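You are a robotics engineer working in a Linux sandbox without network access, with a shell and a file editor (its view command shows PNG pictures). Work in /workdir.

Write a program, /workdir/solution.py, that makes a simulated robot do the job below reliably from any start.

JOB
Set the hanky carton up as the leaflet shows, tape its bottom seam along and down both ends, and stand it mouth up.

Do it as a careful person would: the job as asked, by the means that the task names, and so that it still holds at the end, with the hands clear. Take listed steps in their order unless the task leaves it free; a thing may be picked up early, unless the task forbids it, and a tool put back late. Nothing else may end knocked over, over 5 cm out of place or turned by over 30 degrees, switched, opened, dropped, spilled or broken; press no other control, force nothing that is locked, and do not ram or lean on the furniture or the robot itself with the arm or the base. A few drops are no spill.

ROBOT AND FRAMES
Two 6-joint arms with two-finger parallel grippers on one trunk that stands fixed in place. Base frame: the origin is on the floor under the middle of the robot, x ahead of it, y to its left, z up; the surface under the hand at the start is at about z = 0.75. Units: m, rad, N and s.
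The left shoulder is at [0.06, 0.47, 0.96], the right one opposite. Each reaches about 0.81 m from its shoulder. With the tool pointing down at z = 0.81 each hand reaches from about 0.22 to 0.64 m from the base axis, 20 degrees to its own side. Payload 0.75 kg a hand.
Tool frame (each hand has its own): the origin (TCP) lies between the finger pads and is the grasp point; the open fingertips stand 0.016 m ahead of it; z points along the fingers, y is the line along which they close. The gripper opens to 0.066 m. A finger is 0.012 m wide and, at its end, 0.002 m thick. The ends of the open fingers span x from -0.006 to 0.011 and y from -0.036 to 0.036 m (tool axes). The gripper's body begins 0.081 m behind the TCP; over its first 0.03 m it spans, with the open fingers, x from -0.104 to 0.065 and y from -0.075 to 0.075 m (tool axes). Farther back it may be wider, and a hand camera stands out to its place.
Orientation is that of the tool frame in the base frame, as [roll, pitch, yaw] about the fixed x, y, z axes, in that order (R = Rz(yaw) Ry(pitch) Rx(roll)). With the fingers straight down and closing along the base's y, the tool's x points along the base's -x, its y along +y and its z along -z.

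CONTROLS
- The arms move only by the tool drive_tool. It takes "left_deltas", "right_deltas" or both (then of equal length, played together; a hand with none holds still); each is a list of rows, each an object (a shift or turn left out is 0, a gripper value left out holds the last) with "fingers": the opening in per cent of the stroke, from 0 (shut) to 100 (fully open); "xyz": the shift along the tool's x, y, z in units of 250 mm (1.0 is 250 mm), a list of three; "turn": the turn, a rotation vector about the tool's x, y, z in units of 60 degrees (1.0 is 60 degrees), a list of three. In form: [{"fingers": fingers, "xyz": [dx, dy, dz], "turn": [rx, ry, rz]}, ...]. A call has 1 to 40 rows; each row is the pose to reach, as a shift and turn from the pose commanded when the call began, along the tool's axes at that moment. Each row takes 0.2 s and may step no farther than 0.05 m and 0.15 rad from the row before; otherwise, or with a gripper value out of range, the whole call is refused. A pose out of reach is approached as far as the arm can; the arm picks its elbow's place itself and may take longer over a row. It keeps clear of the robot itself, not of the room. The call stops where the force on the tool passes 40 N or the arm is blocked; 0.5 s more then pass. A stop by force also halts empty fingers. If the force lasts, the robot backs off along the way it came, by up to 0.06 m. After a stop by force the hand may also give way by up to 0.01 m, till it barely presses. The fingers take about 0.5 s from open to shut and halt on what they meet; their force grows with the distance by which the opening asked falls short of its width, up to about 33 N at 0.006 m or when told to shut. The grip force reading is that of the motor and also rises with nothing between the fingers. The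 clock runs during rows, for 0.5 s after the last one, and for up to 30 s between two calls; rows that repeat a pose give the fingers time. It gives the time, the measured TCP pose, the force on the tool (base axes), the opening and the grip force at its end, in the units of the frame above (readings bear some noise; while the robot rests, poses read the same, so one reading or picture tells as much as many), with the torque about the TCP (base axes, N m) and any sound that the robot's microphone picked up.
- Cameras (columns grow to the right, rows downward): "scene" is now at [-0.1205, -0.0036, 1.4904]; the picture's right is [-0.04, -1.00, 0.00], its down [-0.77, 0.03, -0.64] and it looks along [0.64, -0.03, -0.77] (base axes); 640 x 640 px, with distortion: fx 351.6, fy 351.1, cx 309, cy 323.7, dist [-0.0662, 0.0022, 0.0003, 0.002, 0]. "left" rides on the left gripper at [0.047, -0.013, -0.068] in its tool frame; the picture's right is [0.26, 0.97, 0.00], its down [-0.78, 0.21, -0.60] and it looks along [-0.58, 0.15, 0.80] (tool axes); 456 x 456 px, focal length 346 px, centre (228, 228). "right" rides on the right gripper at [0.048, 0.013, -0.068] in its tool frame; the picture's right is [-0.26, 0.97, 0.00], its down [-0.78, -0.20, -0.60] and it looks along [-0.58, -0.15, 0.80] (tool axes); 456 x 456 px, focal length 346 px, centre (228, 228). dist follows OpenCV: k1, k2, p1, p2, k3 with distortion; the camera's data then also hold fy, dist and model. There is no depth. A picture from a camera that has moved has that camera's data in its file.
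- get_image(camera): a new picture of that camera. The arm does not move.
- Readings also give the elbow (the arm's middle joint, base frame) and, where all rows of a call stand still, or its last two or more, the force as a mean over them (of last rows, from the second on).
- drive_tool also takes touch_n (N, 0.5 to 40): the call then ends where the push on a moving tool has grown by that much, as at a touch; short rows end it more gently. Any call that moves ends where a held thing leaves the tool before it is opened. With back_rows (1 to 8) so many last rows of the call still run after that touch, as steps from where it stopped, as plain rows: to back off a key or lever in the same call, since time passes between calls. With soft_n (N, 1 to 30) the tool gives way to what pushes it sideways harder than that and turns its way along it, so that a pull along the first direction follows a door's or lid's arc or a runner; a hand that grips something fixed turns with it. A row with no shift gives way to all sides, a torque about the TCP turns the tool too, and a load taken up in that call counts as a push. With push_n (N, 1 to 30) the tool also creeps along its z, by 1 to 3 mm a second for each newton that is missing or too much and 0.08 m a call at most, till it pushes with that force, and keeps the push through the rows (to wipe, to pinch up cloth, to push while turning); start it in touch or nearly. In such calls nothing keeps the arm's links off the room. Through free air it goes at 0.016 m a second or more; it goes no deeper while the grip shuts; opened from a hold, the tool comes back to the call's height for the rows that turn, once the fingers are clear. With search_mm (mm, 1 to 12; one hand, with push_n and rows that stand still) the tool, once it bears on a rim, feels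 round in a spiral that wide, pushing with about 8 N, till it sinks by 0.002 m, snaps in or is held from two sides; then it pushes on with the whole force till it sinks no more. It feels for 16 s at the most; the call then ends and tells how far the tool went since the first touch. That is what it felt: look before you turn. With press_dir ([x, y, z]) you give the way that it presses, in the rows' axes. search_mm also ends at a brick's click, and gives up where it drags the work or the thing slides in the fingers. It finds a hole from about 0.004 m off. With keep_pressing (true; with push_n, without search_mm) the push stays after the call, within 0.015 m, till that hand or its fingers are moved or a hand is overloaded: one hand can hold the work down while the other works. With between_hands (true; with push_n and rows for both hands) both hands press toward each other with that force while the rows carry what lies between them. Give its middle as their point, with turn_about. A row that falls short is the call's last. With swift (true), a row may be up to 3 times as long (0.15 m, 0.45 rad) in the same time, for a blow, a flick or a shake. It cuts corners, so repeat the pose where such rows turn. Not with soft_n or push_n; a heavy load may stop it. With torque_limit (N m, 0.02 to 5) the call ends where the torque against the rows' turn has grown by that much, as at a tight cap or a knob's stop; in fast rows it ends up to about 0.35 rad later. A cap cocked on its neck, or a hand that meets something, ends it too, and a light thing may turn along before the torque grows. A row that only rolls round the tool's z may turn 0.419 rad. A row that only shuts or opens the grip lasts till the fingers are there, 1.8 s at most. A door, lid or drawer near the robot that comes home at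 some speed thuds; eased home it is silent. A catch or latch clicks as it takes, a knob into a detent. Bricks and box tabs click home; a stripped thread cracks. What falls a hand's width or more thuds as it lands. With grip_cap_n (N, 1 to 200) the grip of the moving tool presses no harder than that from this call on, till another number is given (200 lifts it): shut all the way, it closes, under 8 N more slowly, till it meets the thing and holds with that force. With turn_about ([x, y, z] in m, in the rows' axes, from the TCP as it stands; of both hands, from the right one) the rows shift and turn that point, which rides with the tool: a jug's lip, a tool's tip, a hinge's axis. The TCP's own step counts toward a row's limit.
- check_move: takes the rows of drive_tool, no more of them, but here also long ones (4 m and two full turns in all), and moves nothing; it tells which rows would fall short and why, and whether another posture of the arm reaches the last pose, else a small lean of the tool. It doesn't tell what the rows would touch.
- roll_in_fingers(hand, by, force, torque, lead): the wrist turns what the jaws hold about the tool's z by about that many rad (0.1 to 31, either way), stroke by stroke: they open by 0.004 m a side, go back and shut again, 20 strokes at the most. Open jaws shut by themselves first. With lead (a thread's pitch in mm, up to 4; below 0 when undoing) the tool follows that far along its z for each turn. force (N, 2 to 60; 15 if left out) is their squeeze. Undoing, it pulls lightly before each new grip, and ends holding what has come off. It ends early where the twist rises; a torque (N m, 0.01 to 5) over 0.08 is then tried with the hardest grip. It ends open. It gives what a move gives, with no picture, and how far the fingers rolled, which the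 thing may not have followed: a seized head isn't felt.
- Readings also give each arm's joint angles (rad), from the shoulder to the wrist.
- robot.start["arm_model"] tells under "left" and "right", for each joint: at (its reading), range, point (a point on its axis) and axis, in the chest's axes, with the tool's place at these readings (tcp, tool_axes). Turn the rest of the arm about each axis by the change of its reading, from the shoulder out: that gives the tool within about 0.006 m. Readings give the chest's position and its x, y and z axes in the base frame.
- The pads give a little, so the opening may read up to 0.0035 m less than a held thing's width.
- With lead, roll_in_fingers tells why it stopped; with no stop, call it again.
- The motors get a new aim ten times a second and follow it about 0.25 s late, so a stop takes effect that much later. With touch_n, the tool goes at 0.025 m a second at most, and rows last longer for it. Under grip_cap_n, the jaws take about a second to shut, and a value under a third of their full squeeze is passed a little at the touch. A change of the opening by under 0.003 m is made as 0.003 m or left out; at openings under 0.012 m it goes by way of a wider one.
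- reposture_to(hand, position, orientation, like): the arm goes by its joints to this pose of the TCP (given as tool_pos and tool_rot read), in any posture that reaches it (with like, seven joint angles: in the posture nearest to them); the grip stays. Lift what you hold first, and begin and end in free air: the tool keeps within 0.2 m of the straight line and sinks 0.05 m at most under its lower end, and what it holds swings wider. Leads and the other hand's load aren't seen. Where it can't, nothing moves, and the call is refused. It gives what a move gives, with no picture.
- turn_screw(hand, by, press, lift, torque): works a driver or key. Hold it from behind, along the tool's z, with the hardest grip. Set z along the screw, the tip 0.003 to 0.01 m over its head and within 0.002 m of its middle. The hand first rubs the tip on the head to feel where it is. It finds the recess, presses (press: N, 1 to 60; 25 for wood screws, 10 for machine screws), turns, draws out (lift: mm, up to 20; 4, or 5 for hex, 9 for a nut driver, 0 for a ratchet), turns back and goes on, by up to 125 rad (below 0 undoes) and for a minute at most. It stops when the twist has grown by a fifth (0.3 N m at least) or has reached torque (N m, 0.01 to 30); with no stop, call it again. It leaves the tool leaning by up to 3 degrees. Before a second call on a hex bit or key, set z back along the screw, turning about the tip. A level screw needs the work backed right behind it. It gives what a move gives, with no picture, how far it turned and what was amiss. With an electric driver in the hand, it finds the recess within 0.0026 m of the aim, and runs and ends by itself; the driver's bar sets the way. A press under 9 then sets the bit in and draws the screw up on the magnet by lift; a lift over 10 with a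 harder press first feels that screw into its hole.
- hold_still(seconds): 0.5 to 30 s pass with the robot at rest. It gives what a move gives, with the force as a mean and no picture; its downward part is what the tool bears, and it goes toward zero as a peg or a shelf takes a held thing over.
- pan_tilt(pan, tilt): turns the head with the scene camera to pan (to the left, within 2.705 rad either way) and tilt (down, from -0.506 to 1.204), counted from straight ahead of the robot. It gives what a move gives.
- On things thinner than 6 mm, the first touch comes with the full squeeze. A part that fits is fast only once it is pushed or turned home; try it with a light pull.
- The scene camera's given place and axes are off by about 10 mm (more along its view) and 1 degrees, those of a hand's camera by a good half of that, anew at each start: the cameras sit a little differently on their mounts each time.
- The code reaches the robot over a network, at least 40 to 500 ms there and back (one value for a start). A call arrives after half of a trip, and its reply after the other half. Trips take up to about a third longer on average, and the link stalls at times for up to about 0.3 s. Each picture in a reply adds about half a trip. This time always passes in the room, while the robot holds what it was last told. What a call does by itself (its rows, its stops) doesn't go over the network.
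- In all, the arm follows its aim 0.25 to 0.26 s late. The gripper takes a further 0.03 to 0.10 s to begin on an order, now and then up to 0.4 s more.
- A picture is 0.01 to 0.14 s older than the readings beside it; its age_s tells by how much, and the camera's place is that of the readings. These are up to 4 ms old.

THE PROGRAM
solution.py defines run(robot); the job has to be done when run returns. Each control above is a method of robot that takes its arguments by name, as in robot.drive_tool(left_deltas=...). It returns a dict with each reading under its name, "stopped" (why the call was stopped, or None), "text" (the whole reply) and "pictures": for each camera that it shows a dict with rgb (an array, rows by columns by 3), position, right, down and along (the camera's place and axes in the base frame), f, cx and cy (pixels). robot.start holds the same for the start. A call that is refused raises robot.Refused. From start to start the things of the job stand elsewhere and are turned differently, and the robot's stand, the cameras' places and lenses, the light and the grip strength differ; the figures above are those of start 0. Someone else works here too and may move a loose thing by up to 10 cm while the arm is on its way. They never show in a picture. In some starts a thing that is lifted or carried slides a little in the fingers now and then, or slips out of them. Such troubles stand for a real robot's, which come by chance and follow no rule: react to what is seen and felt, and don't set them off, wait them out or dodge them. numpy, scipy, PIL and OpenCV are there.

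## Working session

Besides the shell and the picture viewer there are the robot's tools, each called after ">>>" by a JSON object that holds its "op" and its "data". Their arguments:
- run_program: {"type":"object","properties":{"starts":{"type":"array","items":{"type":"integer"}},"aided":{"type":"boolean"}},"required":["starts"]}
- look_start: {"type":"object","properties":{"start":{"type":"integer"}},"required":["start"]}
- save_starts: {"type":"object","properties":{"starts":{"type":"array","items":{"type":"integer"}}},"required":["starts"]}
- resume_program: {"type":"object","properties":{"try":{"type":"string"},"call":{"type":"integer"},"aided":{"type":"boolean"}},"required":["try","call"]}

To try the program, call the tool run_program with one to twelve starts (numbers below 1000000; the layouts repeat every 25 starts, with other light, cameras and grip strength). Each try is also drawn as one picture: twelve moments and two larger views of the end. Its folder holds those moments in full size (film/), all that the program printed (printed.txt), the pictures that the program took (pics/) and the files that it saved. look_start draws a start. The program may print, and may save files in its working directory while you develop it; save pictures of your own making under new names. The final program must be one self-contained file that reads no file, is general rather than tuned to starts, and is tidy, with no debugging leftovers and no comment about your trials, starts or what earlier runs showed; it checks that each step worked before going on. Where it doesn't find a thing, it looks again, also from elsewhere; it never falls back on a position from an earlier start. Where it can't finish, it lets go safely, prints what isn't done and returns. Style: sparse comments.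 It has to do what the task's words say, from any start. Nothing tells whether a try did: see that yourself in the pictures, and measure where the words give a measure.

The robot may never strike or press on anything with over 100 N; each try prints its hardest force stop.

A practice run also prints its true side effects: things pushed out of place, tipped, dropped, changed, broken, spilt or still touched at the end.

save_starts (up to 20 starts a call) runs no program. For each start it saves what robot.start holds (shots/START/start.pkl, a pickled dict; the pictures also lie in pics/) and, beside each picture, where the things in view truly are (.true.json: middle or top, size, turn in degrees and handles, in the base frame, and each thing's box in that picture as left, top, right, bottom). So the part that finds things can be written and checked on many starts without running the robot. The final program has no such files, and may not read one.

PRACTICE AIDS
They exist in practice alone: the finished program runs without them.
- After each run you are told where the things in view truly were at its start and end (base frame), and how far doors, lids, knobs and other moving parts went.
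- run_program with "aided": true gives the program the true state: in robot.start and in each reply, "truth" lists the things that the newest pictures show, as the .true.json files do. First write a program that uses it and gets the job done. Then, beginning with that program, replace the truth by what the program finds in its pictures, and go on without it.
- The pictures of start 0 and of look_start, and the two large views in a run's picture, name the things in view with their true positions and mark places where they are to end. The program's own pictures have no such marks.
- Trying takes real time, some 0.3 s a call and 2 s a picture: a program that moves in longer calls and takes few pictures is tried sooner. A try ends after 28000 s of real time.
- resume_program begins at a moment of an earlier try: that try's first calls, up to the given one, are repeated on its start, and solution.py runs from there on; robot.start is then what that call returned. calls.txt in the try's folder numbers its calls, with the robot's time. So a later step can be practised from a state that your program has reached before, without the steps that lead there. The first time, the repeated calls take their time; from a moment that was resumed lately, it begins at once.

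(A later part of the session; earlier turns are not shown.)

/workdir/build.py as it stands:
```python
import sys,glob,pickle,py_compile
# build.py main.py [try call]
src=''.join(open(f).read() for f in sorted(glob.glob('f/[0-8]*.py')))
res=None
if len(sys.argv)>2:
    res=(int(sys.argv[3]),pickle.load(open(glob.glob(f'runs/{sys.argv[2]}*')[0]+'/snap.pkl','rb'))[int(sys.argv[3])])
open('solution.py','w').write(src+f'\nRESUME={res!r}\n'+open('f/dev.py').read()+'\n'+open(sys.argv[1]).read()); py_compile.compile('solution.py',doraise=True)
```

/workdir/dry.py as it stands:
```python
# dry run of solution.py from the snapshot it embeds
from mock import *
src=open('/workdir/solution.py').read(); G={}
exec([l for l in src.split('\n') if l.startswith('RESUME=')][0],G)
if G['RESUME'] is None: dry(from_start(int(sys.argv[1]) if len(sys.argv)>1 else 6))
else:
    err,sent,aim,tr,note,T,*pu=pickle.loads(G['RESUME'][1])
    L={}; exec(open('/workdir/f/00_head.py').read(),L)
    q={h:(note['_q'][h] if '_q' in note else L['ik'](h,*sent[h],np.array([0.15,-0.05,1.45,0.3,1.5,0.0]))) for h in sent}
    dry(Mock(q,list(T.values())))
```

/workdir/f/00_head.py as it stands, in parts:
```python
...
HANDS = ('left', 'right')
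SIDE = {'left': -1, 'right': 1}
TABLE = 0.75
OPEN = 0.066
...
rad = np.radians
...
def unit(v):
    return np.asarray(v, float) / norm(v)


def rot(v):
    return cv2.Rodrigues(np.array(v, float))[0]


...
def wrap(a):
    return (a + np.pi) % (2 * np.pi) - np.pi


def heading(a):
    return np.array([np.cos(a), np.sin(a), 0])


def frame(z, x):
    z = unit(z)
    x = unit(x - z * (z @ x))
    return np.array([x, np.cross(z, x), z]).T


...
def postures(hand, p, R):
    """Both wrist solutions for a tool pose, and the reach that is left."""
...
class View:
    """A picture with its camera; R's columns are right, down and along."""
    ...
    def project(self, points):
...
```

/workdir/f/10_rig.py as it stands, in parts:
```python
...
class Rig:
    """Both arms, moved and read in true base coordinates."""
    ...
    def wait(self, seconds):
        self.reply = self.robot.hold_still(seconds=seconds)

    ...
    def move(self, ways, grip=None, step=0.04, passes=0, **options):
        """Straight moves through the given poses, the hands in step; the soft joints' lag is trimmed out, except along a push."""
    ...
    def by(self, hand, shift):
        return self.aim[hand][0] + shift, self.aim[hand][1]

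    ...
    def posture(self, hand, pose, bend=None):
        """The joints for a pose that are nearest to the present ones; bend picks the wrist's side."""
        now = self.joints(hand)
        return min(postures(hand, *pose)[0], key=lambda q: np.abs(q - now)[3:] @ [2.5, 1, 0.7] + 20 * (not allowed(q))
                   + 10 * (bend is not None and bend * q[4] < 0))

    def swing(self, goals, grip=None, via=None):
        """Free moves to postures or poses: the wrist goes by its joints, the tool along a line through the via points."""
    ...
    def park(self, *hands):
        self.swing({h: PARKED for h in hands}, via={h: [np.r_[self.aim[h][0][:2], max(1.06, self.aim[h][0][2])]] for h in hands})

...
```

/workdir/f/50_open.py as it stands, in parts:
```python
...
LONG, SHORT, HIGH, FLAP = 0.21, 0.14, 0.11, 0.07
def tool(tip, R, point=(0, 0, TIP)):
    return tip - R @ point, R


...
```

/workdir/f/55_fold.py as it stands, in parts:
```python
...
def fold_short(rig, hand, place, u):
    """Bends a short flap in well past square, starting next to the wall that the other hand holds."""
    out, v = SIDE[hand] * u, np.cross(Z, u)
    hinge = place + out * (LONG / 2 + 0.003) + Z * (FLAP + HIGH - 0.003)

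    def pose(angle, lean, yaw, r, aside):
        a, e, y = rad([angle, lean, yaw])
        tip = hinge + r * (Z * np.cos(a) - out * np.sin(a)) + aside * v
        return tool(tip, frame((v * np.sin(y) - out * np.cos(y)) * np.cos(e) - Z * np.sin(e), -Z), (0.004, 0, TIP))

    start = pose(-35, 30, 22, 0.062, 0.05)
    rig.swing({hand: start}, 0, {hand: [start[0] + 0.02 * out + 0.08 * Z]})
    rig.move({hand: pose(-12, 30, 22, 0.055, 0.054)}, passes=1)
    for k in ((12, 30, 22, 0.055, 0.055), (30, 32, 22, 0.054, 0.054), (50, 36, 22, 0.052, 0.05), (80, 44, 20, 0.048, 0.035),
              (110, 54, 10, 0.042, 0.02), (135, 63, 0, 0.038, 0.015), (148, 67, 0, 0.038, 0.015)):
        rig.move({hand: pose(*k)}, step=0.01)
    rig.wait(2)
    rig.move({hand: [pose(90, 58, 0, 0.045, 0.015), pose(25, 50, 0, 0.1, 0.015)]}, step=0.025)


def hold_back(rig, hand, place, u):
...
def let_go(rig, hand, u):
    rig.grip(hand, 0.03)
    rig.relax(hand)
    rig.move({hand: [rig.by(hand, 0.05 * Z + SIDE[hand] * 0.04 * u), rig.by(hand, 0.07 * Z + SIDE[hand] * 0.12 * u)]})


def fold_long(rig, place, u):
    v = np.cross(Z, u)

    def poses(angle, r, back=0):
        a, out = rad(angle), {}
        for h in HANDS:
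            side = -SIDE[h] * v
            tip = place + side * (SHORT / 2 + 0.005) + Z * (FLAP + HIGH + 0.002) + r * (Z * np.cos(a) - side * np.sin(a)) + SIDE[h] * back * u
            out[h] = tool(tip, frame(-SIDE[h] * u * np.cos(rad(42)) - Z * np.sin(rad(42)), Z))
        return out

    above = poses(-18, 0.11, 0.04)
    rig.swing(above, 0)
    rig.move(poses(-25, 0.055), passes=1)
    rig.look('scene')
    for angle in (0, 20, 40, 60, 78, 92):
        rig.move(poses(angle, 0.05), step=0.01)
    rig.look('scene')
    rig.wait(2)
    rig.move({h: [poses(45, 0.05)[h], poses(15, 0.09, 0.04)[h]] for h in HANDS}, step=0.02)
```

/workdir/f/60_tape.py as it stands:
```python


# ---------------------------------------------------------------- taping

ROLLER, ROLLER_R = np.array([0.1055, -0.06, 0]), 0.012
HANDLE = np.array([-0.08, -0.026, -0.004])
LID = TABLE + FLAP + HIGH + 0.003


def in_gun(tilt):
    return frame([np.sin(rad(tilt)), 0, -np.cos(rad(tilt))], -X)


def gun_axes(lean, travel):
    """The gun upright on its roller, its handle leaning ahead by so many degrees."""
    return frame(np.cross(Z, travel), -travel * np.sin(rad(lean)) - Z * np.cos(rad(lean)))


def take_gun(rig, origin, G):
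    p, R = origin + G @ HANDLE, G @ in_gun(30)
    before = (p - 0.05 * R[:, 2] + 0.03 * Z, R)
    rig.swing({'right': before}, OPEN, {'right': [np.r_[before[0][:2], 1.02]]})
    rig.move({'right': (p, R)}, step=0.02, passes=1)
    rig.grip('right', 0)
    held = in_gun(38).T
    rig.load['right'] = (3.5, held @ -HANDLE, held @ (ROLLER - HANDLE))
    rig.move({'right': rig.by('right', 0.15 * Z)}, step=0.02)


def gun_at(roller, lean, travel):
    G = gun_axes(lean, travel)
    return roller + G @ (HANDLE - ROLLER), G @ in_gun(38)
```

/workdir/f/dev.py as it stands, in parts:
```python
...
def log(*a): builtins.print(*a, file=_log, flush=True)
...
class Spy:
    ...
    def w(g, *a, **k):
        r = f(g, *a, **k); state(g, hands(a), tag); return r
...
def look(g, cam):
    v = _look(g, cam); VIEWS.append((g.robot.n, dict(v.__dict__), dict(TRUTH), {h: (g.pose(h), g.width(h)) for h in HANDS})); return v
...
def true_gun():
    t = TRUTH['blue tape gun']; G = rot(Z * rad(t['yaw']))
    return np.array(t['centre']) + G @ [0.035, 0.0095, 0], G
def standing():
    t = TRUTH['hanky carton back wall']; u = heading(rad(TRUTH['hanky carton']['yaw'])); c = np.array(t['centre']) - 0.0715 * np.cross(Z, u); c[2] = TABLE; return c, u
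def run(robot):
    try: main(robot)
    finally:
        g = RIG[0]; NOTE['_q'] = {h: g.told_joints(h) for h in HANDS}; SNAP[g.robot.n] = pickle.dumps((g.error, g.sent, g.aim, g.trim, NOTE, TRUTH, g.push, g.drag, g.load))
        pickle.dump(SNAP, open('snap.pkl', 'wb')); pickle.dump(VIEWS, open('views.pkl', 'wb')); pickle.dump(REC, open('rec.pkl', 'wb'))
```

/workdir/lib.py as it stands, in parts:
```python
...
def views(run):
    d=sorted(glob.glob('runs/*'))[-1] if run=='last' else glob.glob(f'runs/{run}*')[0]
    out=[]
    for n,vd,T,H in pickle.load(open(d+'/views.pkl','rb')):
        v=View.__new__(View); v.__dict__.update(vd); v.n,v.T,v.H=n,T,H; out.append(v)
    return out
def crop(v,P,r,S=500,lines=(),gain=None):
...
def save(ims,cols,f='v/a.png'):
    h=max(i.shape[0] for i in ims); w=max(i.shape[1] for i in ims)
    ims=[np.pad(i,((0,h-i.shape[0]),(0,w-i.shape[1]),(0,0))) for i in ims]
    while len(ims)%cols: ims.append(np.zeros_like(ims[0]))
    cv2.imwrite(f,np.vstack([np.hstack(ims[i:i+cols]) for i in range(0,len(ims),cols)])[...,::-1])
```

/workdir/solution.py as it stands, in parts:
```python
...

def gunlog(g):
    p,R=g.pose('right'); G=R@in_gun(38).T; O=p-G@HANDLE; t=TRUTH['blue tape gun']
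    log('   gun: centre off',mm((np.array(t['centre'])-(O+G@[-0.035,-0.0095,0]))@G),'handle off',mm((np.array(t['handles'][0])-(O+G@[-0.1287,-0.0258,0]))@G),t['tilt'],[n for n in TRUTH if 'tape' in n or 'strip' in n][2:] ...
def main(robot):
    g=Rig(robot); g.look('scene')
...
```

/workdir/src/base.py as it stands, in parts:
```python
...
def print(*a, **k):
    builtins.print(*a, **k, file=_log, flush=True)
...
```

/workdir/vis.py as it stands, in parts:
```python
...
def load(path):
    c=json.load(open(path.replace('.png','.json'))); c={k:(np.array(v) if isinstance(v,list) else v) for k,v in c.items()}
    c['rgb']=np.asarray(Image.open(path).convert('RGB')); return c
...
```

>>> {"op": "resume_program", "data": {"try": "027_start6", "call": 108, "aided": true}}

```text
start 6: the program ran to its end; ended at 201 s after 28 calls; force stops 0; side effects: hanky carton back bottom is still touched; hanky carton front bottom is still touched; tape gun is still touched; picture: runs/028_start6/film.png
truly, at the start (base frame, m): hanky carton middle [0.466, 0.077, 0.751], turned -97.0 degrees; hanky carton left bottom flap middle [0.384, 0.123, 0.757], turned to 0.0 degrees (shut 90.0, open 0.0); hanky carton back bottom flap middle [0.359, -0.05, 0.76], turned to 0.0 degrees (shut 90.0, open 0.0); hanky carton front bottom flap middle [0.377, 0.089, 0.751], turned to 0.0 degrees (shut 90.0, open 0.0); hanky carton left wall middle [0.471, 0.112, 0.757], turned to 2.0 degrees (shut 90.0, open 0.0); hanky carton back wall middle [0.449, -0.062, 0.76], turned to 178.0 degrees (shut 90.0, open 0.0); hanky carton left top flap middle [0.557, 0.101, 0.757], turned to 0.0 degrees (shut 90.0, open 0.0); hanky carton back top flap middle [0.538, -0.073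, 0.76], turned to 0.0 degrees (shut 90.0, open 0.0); blue tape gun middle [0.466, -0.352, 0.779], turned 8.0 degrees; marker pen middle [0.605, 0.375, 0.759], turned 7.0 degrees; new tape roll middle [0.605, 0.465, 0.774], turned -90.0 degrees
truly, at the end (base frame, m): hanky carton middle [0.322, -0.019, 0.875], turned -75.0 degrees; hanky carton left bottom flap middle [0.372, 0.067, 0.927], turned to 90.0 degrees (shut 90.0, open 0.0); blue tape gun middle [0.467, -0.281, 0.979], turned 108.0 degrees; hanky carton left wall middle [0.363, 0.102, 0.875], turned to 89.1 degrees (shut 90.0, open 0.0); hanky carton front bottom flap middle [0.356, -0.01, 0.93], turned to 90.3 degrees (shut 90.0, open 0.0); hanky carton back bottom flap middle [0.426, 0.007, 0.93], turned to 90.3 degrees (shut 90.0, open 0.0); hanky carton back wall middle [0.461, 0.017, 0.875], turned to 90.9 degrees (shut 90.0, open 0.0); hanky carton right bottom flap middle [0.41, -0.07, 0.927], turned to 90.0 degrees (shut 90.0, open 0.0); hanky carton left top flap middle [0.364, 0.102, 0.788], turned to -0.0 degrees (shut 90.0, open 0.0); hanky carton front top flap middle [0.323, -0.019, 0.785], turned to 2.2 degrees (shut 90.0, open 0.0); hanky carton right wall middle [0.419, -0.104, 0.875], turned to 89.1 degrees (shut 90.0, open 0.0); flat cup carton first short base flap middle [0.814, -0.371, 0.786], turned to 0.1 degrees (shut 90.0, open 0.0); used tissue carton first short base flap middle [0.842, -0.357, 0.818], turned to -8.8 degrees (shut 90.0, open 0.0); flat biscuit carton first short base flap middle [0.83, -0.37, 0.792], turned to 0.1 degrees (shut 90.0, open 0.0); flat tea carton first short base flap middle [0.818, -0.373, 0.774], turned to 0.1 degrees (shut 90.0, open 0.0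); used tissue carton second long base flap middle [0.839, -0.38, 0.808], turned to -0.0 degrees (shut 90.0, open 0.0)
truly, parts that move: hanky carton left bottom flap turns from 90 (shut) to 0 (open) degrees: 0 at the start, 0 to 143.2 on the way, 90 at the end; hanky carton back bottom flap turns from 90 (shut) to 0 (open) degrees: 0 at the start, -1.1 to 90.3 on the way, 90.3 at the end; hanky carton front bottom flap turns from 90 (shut) to 0 (open) degrees: 0 at the start, -2.5 to 90.3 on the way, 90.3 at the end; hanky carton left wall turns from 90 (shut) to 0 (open) degrees: 2 at the start, 2 to 92.7 on the way, 89.1 at the end; hanky carton back wall turns from 90 (shut) to 0 (open) degrees: 178 at the start, 87.3 to 178 on the way, 90.9 at the end; hanky carton left top flap turns from 90 (shut) to 0 (open) degrees: 0 at the start, 0 to 0 on the way, -0 at the end; hanky carton back top flap turns from 90 (shut) to 0 (open) degrees: 0 at the start, -2.1 to 2.5 on the way, 1.3 at the end; hanky carton right bottom flap turns from 90 (shut) to 0 (open) degrees: -0 at the start, -0 to 144.2 on the way, 90 at the end
```

```bash
cd /workdir; ./L | cut -c1-200; python3 - <<'E'
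from lib import *
vs=views('last')
save([crop(v,[0.42,-0.12,0.93],95,480) if v.name=='scene' else crop(v,v.p+v.R[:,2],228,480)[::-1,::-1] for v in vs[2:]],4)
E
```

```text
/workdir/runs/028_start6
110 171s sw r[398 -376 848] e[-1 2 -0] F[-1 -0 0] w66 W=89 bB=51 fB=50 lB=88 rB=88 [323 -19 875] -75/90
112 173s m r[427 -373 776] e[3 2 1] F[2 -1 2] W=89 bB=51 fB=50 lB=88 rB=88 [323 -19 875] -75/90
113 174s g r[426 -374 775] e[2 0 -0] F[-0 0 0] w22 W=89 bB=51 fB=50 lB=88 rB=88 [323 -19 875] -75/90
114 177s m r[426 -372 931] e[2 2 6] F[2 0 -7] W=89 bB=51 fB=50 lB=88 rB=88 [323 -19 875] -75/90
   gun: centre off [-1 4 3] handle off [-0 3 -2] 4 []
116 179s m l[372 77 1016] e[1 -0 2] F[3 -3 0] W=89 bB=51 fB=50 lB=88 rB=88 [323 -19 875] -75/90
117 181s m l[370 77 947] e[-2 -1 -1] F[-0 0 21] W=89 bB=90 fB=90 lB=90 rB=90 fT=2 [322 -19 875] -75/90
119 186s sw r[480 -312 989] e[1 1 8] F[-3 -0 -4] w22 W=89 bB=90 fB=90 lB=90 rB=90 fT=2 [322 -19 875] -75/90
121 188s m r[482 -314 985] e[3 -1 4] F[0 -0 -3] W=89 bB=90 fB=90 lB=90 rB=90 fT=2 [322 -19 875] -75/90
   gun: centre off [0 -1 2] handle off [1 -1 -3] 89 []
123 190s m r[470 -276 985] e[1 -1 4] F[4 -1 -6] W=89 bB=90 fB=90 lB=90 rB=90 fT=2 [322 -19 875] -75/90
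124 191s m r[470 -276 985] e[0 -1 3] F[3 -3 -4] W=89 bB=90 fB=90 lB=90 rB=90 fT=2 [322 -19 875] -75/90
   gun: centre off [0 -0 2] handle off [1 -1 -2] 89 []
  !! 126 drive_tool heard: rip
126 193s m r[469 -275 1008] e[0 -0 1] F[1 -4 -7] W=89 bB=90 fB=90 lB=90 rB=90 fT=2 [322 -19 875] -75/90
127 194s m r[477 -303 1020] e[-0 1 4] F[1 0 -6] W=89 bB=90 fB=90 lB=90 rB=90 fT=2 [322 -19 875] -75/90
   gun: centre off [0 -1 2] handle off [0 -2 -3] 89 []
130 196s m r[472 -276 985] e[2 -1 4] F[0 -0 -2] W=89 bB=90 fB=90 lB=90 rB=90 fT=2 [322 -19 875] -75/90
131 197s m r[470 -275 984] e[1 0 3] F[2 -7 -2] W=89 bB=90 fB=90 lB=90 rB=90 fT=2 [322 -18 876] -75/90
   gun: centre off [-0 -0 2] handle off [0 -2 -3] 89 []
  !! 133 drive_tool heard: rip
133 199s m r[468 -272 1010] e[-2 3 4] F[3 -5 -8] W=89 bB=90 fB=90 lB=90 rB=90 fT=2 [321 -16 878] -75/90
  !! 134 drive_tool heard: rip
134 200s m r[478 -303 1020] e[1 0 4] F[1 0 -6] W=89 bB=90 fB=90 lB=90 rB=90 fT=2 [322 -19 875] -75/90
   gun: centre off [0 -1 1] handle off [1 -2 -2] 89 []
```

View /workdir/v/a.png

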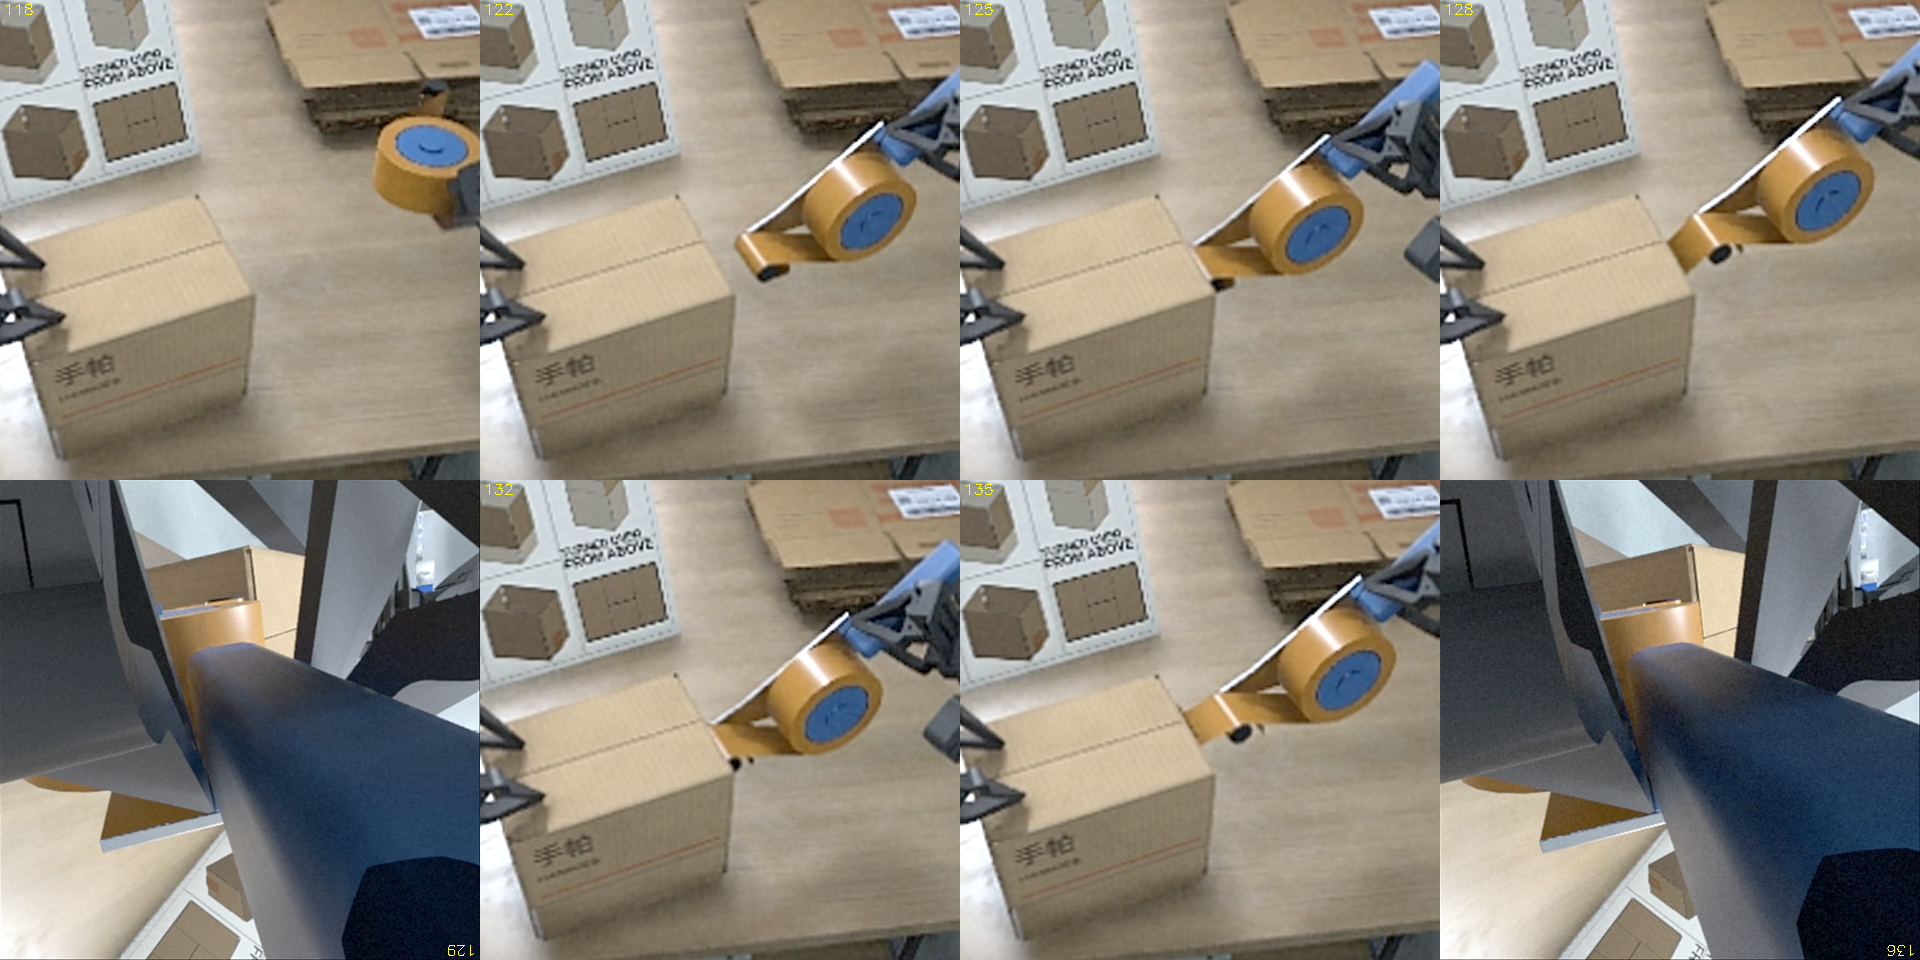

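```bash
cd /workdir; cat >> lib.py <<'E'
import json
def shot(n):
    st=pickle.load(open(f'shots/{n}/start.pkl','rb')); tr=json.load(open(glob.glob(f'shots/{n}/pics/*scene*.true.json')[0]))
    v=View(st['pictures']['scene'],'scene'); v.n=n; v.T={t['name']:t for t in (tr if isinstance(tr,list) else tr['things'])}; return v
def top(v,z=0.75,x=(0.15,0.85),y=(-0.6,0.5),px=0.003):
    xs,ys=np.arange(x[1],x[0],-px),np.arange(y[1],y[0],-px); P=np.stack(np.broadcast_arrays(xs[:,None],ys[None],z),-1)
    im=cv2.remap(v.rgb,v.project(P).astype(np.float32),None,cv2.INTER_LINEAR)
    return (255*np.clip(im*(235/np.percentile(v.rgb,99))/255,0,1)**0.7).astype(np.uint8)
E
python3 - <<'E'
from lib import *
ims=[]
for n in range(25):
    v=shot(n); im=top(v)
    for x in (0.3,0.6): cv2.line(im,(0,int((0.85-x)/0.003)),(400,int((0.85-x)/0.003)),(255,0,0),1)
    cv2.line(im,(166,0),(166,300),(255,0,0),1); cv2.putText(im,str(n),(3,14),0,0.5,(255,255,0),1); ims.append(im)
save(ims,5)
E
```

```text
(no output)
```

View /workdir/v/a.png

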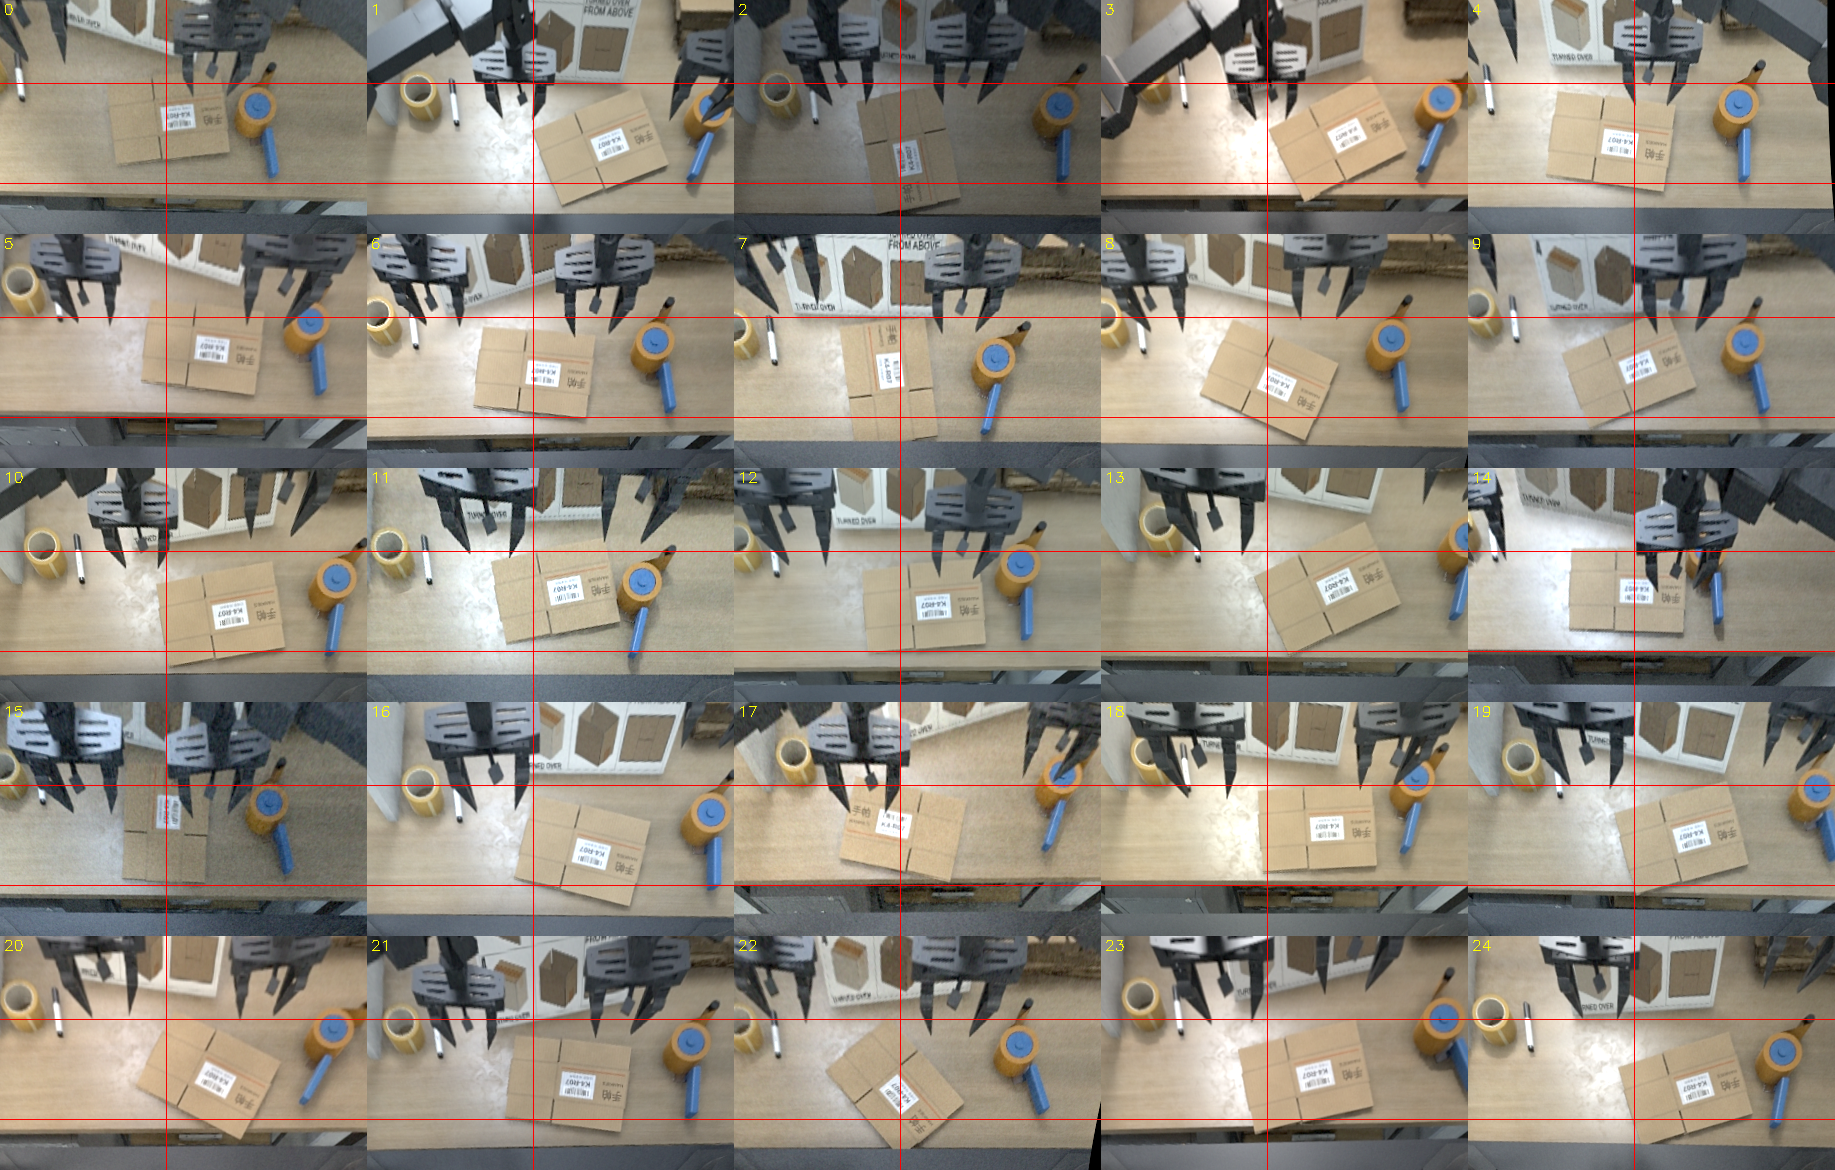

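```bash
cd /workdir; ls runs/028*/film; python3 - <<'E'
from PIL import Image
im=Image.open('runs/028_start6/film.png'); print(im.size); w,h=im.size
im.crop((0,int(h*0.55),w,h)).save('v/a.png')
E
cat > t.py <<'E'
from lib import *
def path(c,t,tilt,l0,l1,l2):
    top=np.array([c[0],c[1],LID]); e=LONG/2+0.015; out=[]
    for s,z,l in ((-e,-0.05,l0),(-e,0.0,l0),(-e+0.015,0.012,l0),(-0.05,0.012,l0+(l1-l0)*0.3),(0,0.012,l0+(l1-l0)*0.55),(0.05,0.012,l0+(l1-l0)*0.8),(e-0.015,0.012,l1),(e,0,l1),(e,-0.06,l1),(e,-0.06,l2)):
        G=gun_axes(l,t); out.append((top+s*t+z*Z+G@(HANDLE-ROLLER),G@in_gun(tilt)))
    return out
for tilt in (20,38,55):
  for cy in (0,-0.06,-0.12,-0.18):
    row=[]
    for az in (105,120,135,150,165,180):
        t=heading(rad(az)); cx=0.315+abs(t[0])*0.105+abs(t[1])*0.07
        P=path((cx,cy),t,tilt,-35,50,25); m=[];b=[];w=[]
        for p,R in P:
            q,mm=postures('right',p,R); m.append(mm); b.append(q[0,4]); w.append(p-0.2*R[:,2])
        row.append(f'{az}: m{min(m)*1000:4.0f}@{np.argmin(m)} b{min(b):.2f} w{w[-2][0]:.2f},{w[-2][1]:5.2f}')
    print(tilt,cy,' | '.join(row))
E
python3 t.py
```

```text
00_99s.png
01_111s.png
02_117s.png
03_132s.png
04_149s.png
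05_158s.png
06_175s.png
07_177s.png
08_188s.png
09_194s.png
10_197s.png
11_201s.png
(1280, 1000)
20 0 105: m-124@7 b0.19 w0.16, 0.24 | 120: m -49@7 b0.23 w0.12, 0.16 | 135: m  34@7 b0.27 w0.10, 0.08 | 150: m  16@1 b0.23 w0.10,-0.01 | 165: m -62@1 b0.04 w0.10,-0.10 | 180: m-125@1 b0.23 w0.13,-0.18
20 -0.06 105: m -66@7 b0.20 w0.16, 0.18 | 120: m   9@7 b0.12 w0.12, 0.10 | 135: m  91@7 b0.24 w0.10, 0.02 | 150: m  30@1 b0.26 w0.10,-0.07 | 165: m -45@1 b0.10 w0.10,-0.16 | 180: m-104@1 b0.24 w0.13,-0.24
20 -0.12 105: m  -9@7 b0.35 w0.16, 0.12 | 120: m  66@7 b0.12 w0.12, 0.04 | 135: m 122@1 b0.15 w0.10,-0.04 | 150: m  38@1 b0.20 w0.10,-0.13 | 165: m -33@1 b0.21 w0.10,-0.22 | 180: m -87@1 b0.25 w0.13,-0.30
20 -0.18 105: m  48@7 b0.23 w0.16, 0.06 | 120: m 122@7 b0.27 w0.12,-0.02 | 135: m 120@1 b0.14 w0.10,-0.10 | 150: m  39@1 b0.09 w0.10,-0.19 | 165: m -27@1 b0.29 w0.10,-0.28 | 180: m -76@1 b0.31 w0.13,-0.36
38 0 105: m-181@7 b0.26 w0.17, 0.28 | 120: m-108@7 b0.61 w0.13, 0.21 | 135: m -25@7 b0.76 w0.09, 0.13 | 150: m -39@1 b0.69 w0.07, 0.03 | 165: m-115@1 b0.41 w0.07,-0.06 | 180: m-176@1 b0.29 w0.09,-0.15
38 -0.06 105: m-124@7 b0.42 w0.17, 0.22 | 120: m -51@7 b0.61 w0.13, 0.15 | 135: m  32@7 b0.72 w0.09, 0.07 | 150: m -25@1 b0.60 w0.07,-0.03 | 165: m -97@1 b0.33 w0.07,-0.12 | 180: m-154@1 b0.30 w0.09,-0.21
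38 -0.12 105: m -67@7 b0.60 w0.17, 0.16 | 120: m   6@7 b0.61 w0.13, 0.09 | 135: m  65@1 b0.65 w0.09, 0.01 | 150: m -17@1 b0.53 w0.07,-0.09 | 165: m -85@1 b0.28 w0.07,-0.18 | 180: m-136@1 b0.34 w0.09,-0.27
38 -0.18 105: m -11@7 b0.59 w0.17, 0.10 | 120: m  61@7 b0.66 w0.13, 0.03 | 135: m  63@1 b0.61 w0.09,-0.05 | 150: m -15@1 b0.47 w0.07,-0.15 | 165: m -77@1 b0.27 w0.07,-0.24 | 180: m-122@1 b0.33 w0.09,-0.33
55 0 105: m-233@7 b0.65 w0.21, 0.32 | 120: m-164@7 b0.97 w0.15, 0.26 | 135: m -83@7 b1.34 w0.10, 0.18 | 150: m -95@1 b1.15 w0.07, 0.09 | 165: m-167@1 b0.87 w0.05,-0.01 | 180: m-224@1 b0.69 w0.05,-0.11
55 -0.06 105: m-176@7 b0.77 w0.21, 0.26 | 120: m-107@7 b1.05 w0.15, 0.20 | 135: m -27@7 b1.23 w0.10, 0.12 | 150: m -80@1 b1.02 w0.07, 0.03 | 165: m-148@1 b0.79 w0.05,-0.07 | 180: m-199@1 b0.65 w0.05,-0.17
55 -0.12 105: m-120@7 b0.90 w0.21, 0.20 | 120: m -51@7 b1.07 w0.15, 0.14 | 135: m   8@1 b1.13 w0.10, 0.06 | 150: m -70@1 b0.93 w0.07,-0.03 | 165: m-133@1 b0.73 w0.05,-0.13 | 180: m-179@1 b0.63 w0.05,-0.23
55 -0.18 105: m -65@7 b1.00 w0.21, 0.14 | 120: m   4@7 b1.09 w0.15, 0.08 | 135: m   8@1 b1.06 w0.10, 0.00 | 150: m -66@1 b0.86 w0.07,-0.09 | 165: m-123@1 b0.70 w0.05,-0.19 | 180: m-163@1 b0.66 w0.05,-0.29
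```

View /workdir/v/a.png

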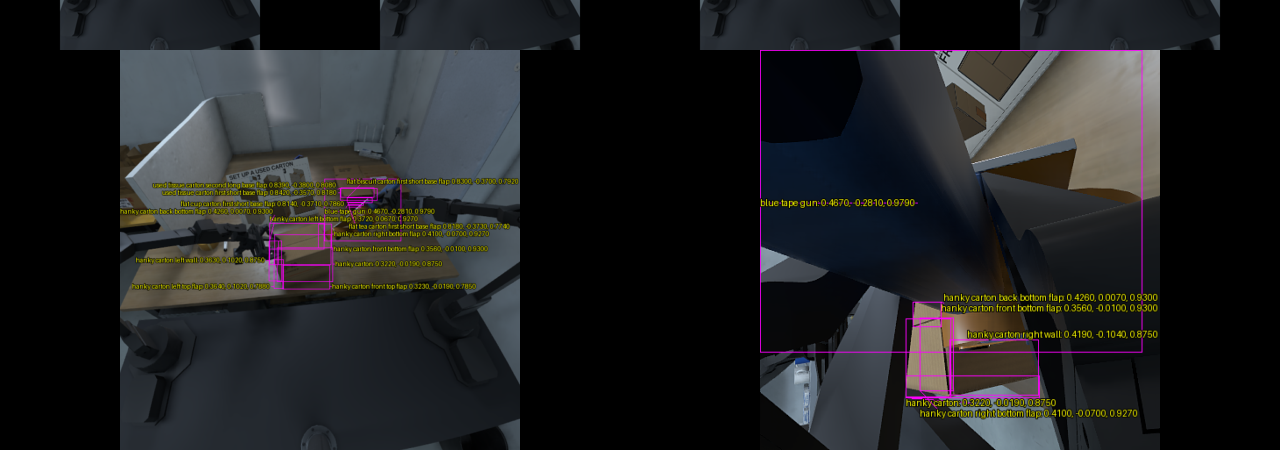

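```bash
cd /workdir; cut -c1-150 runs/027*/log.txt | sed 's/ \[[0-9 -]*\] -[0-9]*\/90//' ; grep -h "wait\|lB=[89]\|lB=1" runs/026*/log.txt | cut -c1-120 | tail -12
```

```text
62 103s sw l[448 147 991] e[-1 -1 1] F[1 -0 1] w0 W=86  [328 7 875] -92/89
64 105s m l[452 124 992] e[-1 -0 -1] F[-3 2 -0] W=86 
65 106s m l[458 107 993] e[5 6 0] F[-3 4 1] W=86 lB=7
66 107s m l[459 92 987] e[8 7 1] F[-2 6 1] W=86 lB=20
67 108s m l[456 78 979] e[8 6 6] F[-0 4 3] W=86 lB=40
68 110s m l[445 69 960] e[12 5 11] F[2 2 7] W=87 fB=-2 lB=74 fT=4
69 111s m l[408 62 926] e[-12 -8 -2] F[-4 2 2] W=88 lB=118
70 112s m l[416 76 922] e[-0 -4 6] F[-3 1 6] W=86 lB=133
71 113s m l[417 80 920] e[0 -5 9] F[-4 1 9] W=86 lB=140
72 116s wait W=85 lB=143
73 117s m l[417 69 1031] e[1 1 -2] F[0 -0 -2] W=87 lB=94 [326 7 877] -93/91
74 118s g r[471 -33 980] e[1 -0 -2] F[1 1 0] w30 W=87 lB=93
75 120s m r[468 -155 1051] e[1 -2 1] F[3 2 0] W=87 lB=93
76 121s m l[472 56 1026] e[1 3 -2] F[-4 3 -1] W=87 lB=93
78 123s m l[469 32 975] e[-0 -1 -3] F[3 -2 0] W=87 lB=93
79 124s g l[469 32 975] e[-0 -0 -3] F[2 -1 1] w2 W=87 lB=93
80 126s sw r[433 -161 990] e[0 -1 1] F[0 -0 2] w0 W=87 lB=93
81 127s m r[437 -137 993] e[-2 -1 0] F[-3 -2 -0] W=87 lB=92
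82 128s m r[445 -118 993] e[4 -4 1] F[-2 -4 1] W=87 lB=92 rB=11
83 129s m r[445 -102 988] e[5 -5 2] F[-2 -5 1] W=87 lB=92 rB=26
84 130s m r[445 -88 979] e[8 -4 6] F[0 -4 4] W=87 lB=82 rB=45
85 132s m r[429 -76 953] e[5 -2 3] F[0 -3 3] W=89 lB=81 rB=82 bT=-2 fT=2
86 133s m r[404 -73 930] e[-6 6 2] F[-3 -1 3] W=89 lB=81 rB=113
87 134s m r[407 -89 919] e[1 0 3] F[-3 -2 2] W=93 lB=81 rB=138
88 135s m r[409 -92 917] e[3 2 6] F[-2 -1 5] W=93 lB=81 rB=144
89 138s wait W=93 lB=81 rB=144
90 140s m r[405 -76 1032] e[-2 1 -1] F[1 1 -2] W=91 lB=81 rB=82
91 141s g l[470 34 975] e[1 1 -3] F[1 -1 -0] w30 W=91 lB=81 rB=82
92 143s m l[477 155 1044] e[0 2 -1] F[6 -2 0] W=91 lB=81 rB=82
94 149s sw l[507 45 1048] e[1 1 1] F[-7 4 -2] w0 r[283 -53 1050] e[-1 -0 3] F[2 3 0] w0 W=91 lB=81 rB=82
96 151s m l[493 3 990] e[0 -1 -2] F[-1 1 -0] r[297 -11 995] e[1 2 2] F[-2 -1 -0] W=90 lB=81 rB=82
98 153s m l[480 14 990] e[10 9 -3] F[9 -3 0] r[314 -12 993] e[-5 1 -0] F[-4 -5 1] W=88 bB=7 fB=6 lB=81 rB=82
99 154s m l[467 19 989] e[15 14 -1] F[10 -1 1] r[331 -13 991] e[-5 1 1] F[-6 -6 2] W=89 bB=16 fB=15 lB=82 rB=82
100 155s m l[458 21 987] e[20 15 6] F[14 0 4] r[343 -10 987] e[-8 5 6] F[-9 -9 7] W=90 bB=24 fB=24 lB=82 rB=83
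101 156s m l[456 25 987] e[30 19 19] F[16 1 10] r[346 -4 982] e[-17 11 15] F[-12 -11 14] W=90 bB=27 fB=27 lB=83 rB=83
102 157s m l[400 -5 947] e[-21 -11 -6] F[2 -1 6] r[383 -24 950] e[15 -9 -3] F[-0 0 4] W=90 bB=90 fB=85 lB=90 rB=90 bT=2 fT=4
103 158s m l[418 3 947] e[-2 -3 6] F[2 -2 9] r[372 -16 944] e[3 -0 3] F[1 -0 8] W=90 bB=90 fB=90 lB=90 rB=90 bT=2 fT=4
105 161s wait W=90 bB=90 fB=90 lB=90 rB=90 bT=2 fT=4
106 163s m l[449 46 1026] e[1 0 -4] F[-0 -1 -2] r[339 -55 1031] e[-2 0 1] F[3 4 -1] W=89 bB=51 fB=50 lB=88 rB=90
108 166s wait W=89 bB=51 fB=50 lB=88 rB=88
72 114s m l[403 68 916] e[-5 -4 -10] F[1 -4 1] W=86 fB=-4 lB=129 [317 9 875] -91/90
73 115s m l[403 79 926] e[-1 -0 6] F[-4 1 2] W=86 lB=129 [320 10 875] -91/90
74 116s m l[405 80 925] e[2 -3 10] F[-4 1 7] W=86 lB=132 [321 11 875] -92/90
75 116s m l[406 83 921] e[2 -4 9] F[-3 -1 9] W=86 lB=140 [321 14 875] -93/90
76 117s m l[406 88 916] e[2 -5 6] F[2 -5 13] W=85 fB=-3 lB=146 [321 18 875] -93/90
79 120s wait W=85 fB=-3 lB=147 [321 18 875] -93/90
80 122s m l[403 85 972] e[-0 8 -30] F[5 -4 -2] W=87 lB=100 [321 9 877] -92/91
81 126s wait W=87 lB=99 [321 9 877] -92/91
82 137s wait W=87 lB=99 [321 9 878] -92/91
```

```bash
cd /workdir; python3 - <<'E'
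s=open('f/55_fold.py').read()
s=s.replace("(110, 54, 10, 0.042, 0.02), (135, 63, 0, 0.038, 0.015), (148, 67, 0, 0.038, 0.015)):","(110, 54, 10, 0.042, 0.02), (135, 65, 0, 0.034, 0.008), (155, 73, 0, 0.03, 0.005), (168, 76, 0, 0.028, 0.005)):")
s=s[:s.index('def fold_long')]+'''def carry(rig, hand, old, new):
    """Slides the pinched carton from one stand to another; a stand is its middle and its long axis."""
    p, R = rig.aim[hand]
    turn = rot(Z * wrap(np.arctan2(new[1][1], new[1][0]) - np.arctan2(old[1][1], old[1][0])))
    end = (new[0] + turn @ (p - old[0]), turn @ R)
    rig.move({hand: [(p + 0.008 * Z, R), (end[0] + 0.008 * Z, end[1]), end]}, step=0.015, passes=1)


def fold_long(rig, place, u):
    v = np.cross(Z, u)
    ahead = {'left': u, 'right': unit(v - u)}

    def poses(angle, r, back=0):
        a, out = rad(angle), {}
        for h in HANDS:
            side = -SIDE[h] * v
            tip = place + side * (SHORT / 2 + 0.005) + Z * (FLAP + HIGH + 0.002) + r * (Z * np.cos(a) - side * np.sin(a))
            tip += (0.01 - back) * ahead[h] if h == 'left' else -back * ahead[h]
            out[h] = tool(tip, frame(ahead[h] * np.cos(rad(42)) - Z * np.sin(rad(42)), Z))
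        return out

    rig.swing(poses(-18, 0.11, 0.03), 0)
    rig.move(poses(-25, 0.055), passes=1)
    for angle in (0, 20, 40, 60, 78, 92):
        rig.move(poses(angle, 0.05), step=0.01)
    rig.wait(1)
    rig.move({h: [poses(45, 0.05)[h], poses(15, 0.09, 0.04)[h]] for h in HANDS}, step=0.02)
'''
open('f/55_fold.py','w').write(s)
s=open('f/60_tape.py').read()
s=s.replace('in_gun(30)','in_gun(25)').replace('in_gun(38)','in_gun(30)').replace('(3.5, held','(3.0, held')
s+='''

def hold_lid(rig, place, u):
    R = frame(u * np.cos(rad(42)) - Z * np.sin(rad(42)), Z)
    tip = np.r_[(place - 0.08 * u)[:2], LID]
    rig.move({'left': tool(tip + 0.07 * Z, R)}, OPEN, passes=1)
    rig.move({'left': tool(tip + 0.005 * Z, R)}, step=0.012)
    rig.move({'left': tool(tip + 0.005 * Z, R)}, push={'left': -6 * Z})


def on_seam(place, u, along, down, lean, off=0):
    """The gun with its roller at a place of the seam or, with down, of an end wall."""
    edge = np.r_[place[:2], LID] - u * np.clip(along, -LONG / 2 - 0.003, LONG / 2 + 0.003) - max(down, 0) * Z
    normal = Z if abs(along) < LONG / 2 else -np.sign(along) * u if down >= 0 else unit(Z - np.sign(along) * u)
    return gun_at(edge + (ROLLER_R + off) * normal, lean, -u), normal


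def roll(rig, place, u, along, down, lean, force, off=0, **options):
    pose, normal = on_seam(place, u, along, down, lean, off)
    return rig.move({'right': pose}, push={'right': -force * normal}, **{'step': 0.01, **options})
'''
open('f/60_tape.py','w').write(s)
s=open('f/dev.py').read()
s=s.replace("def run(robot):","""def gunlog(g):
    p,R=g.pose('right'); G=R@in_gun(30).T; O=p-G@HANDLE; t=TRUTH['blue tape gun']
    log('   gun: centre off',mm((np.array(t['centre'])-(O+G@[-0.035,-0.0095,0]))@G),'handle off',mm((np.array(t['handles'][0])-(O+G@[-0.1287,-0.0258,0]))@G),t['tilt'],[n for n in TRUTH if 'tape' in n or 'strip' in n][2:])
def run(robot):""")
open('f/dev.py','w').write(s)
E
cat > m/a.py <<'E'
def main(robot):
    g=Rig(robot); g.look('scene')
    c,u=np.array([0.40,0,TABLE]),heading(rad(-92))
    fold_short(g,'left',c,u); let_go(g,'right',u); c,u=standing()
    hold_back(g,'left',c,u)
    fold_short(g,'right',c,u); g.move({'right':g.by('right',[-0.05,-0.15,0.02])})
    carry(g,'left',standing(),(np.array([0.44,-0.06,TABLE]),heading(rad(-45))))
    c,u=standing(); let_go(g,'left',u); g.look('scene')
    fold_long(g,*standing()); g.look('scene')
    take_gun(g,*true_gun())
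    hold_lid(g,*standing()); g.look('scene'); gunlog(g)
    c,u=standing()
    a=on_seam(c,u,-1,0.05,-35,0.035)[0]
    g.swing({'right':g.posture('right',a,1)},via={'right':[a[0]+0.05*Z]})
    roll(g,c,u,-1,0.05,-35,0,0.015,passes=1); gunlog(g)
    roll(g,c,u,-1,0.05,-35,3)
    roll(g,c,u,-1,0,-35,3); g.look('scene')
    roll(g,c,u,-1,-1,-35,3)
    roll(g,c,u,-0.1,0,-30,4); g.look('scene')
    roll(g,c,u,0.03,0,0,4); g.look('scene'); gunlog(g)
    g.move({'left':g.by('left',0.05*Z-0.06*u)}); g.park('left'); g.look('scene')
    roll(g,c,u,0.1,0,45,5); g.look('scene'); gunlog(g)
E
python3 build.py m/a.py 025 60 && python3 dry.py | tail -30
```

```text
call 65 right p=[0.411 0.205 1.102] q=[ 1.34  1.1   0.2  -1.25  1.81 -2.56] margin=-191 ['3:reach-1', '3:q2=0.20'] ['21:q2=0.20']
```

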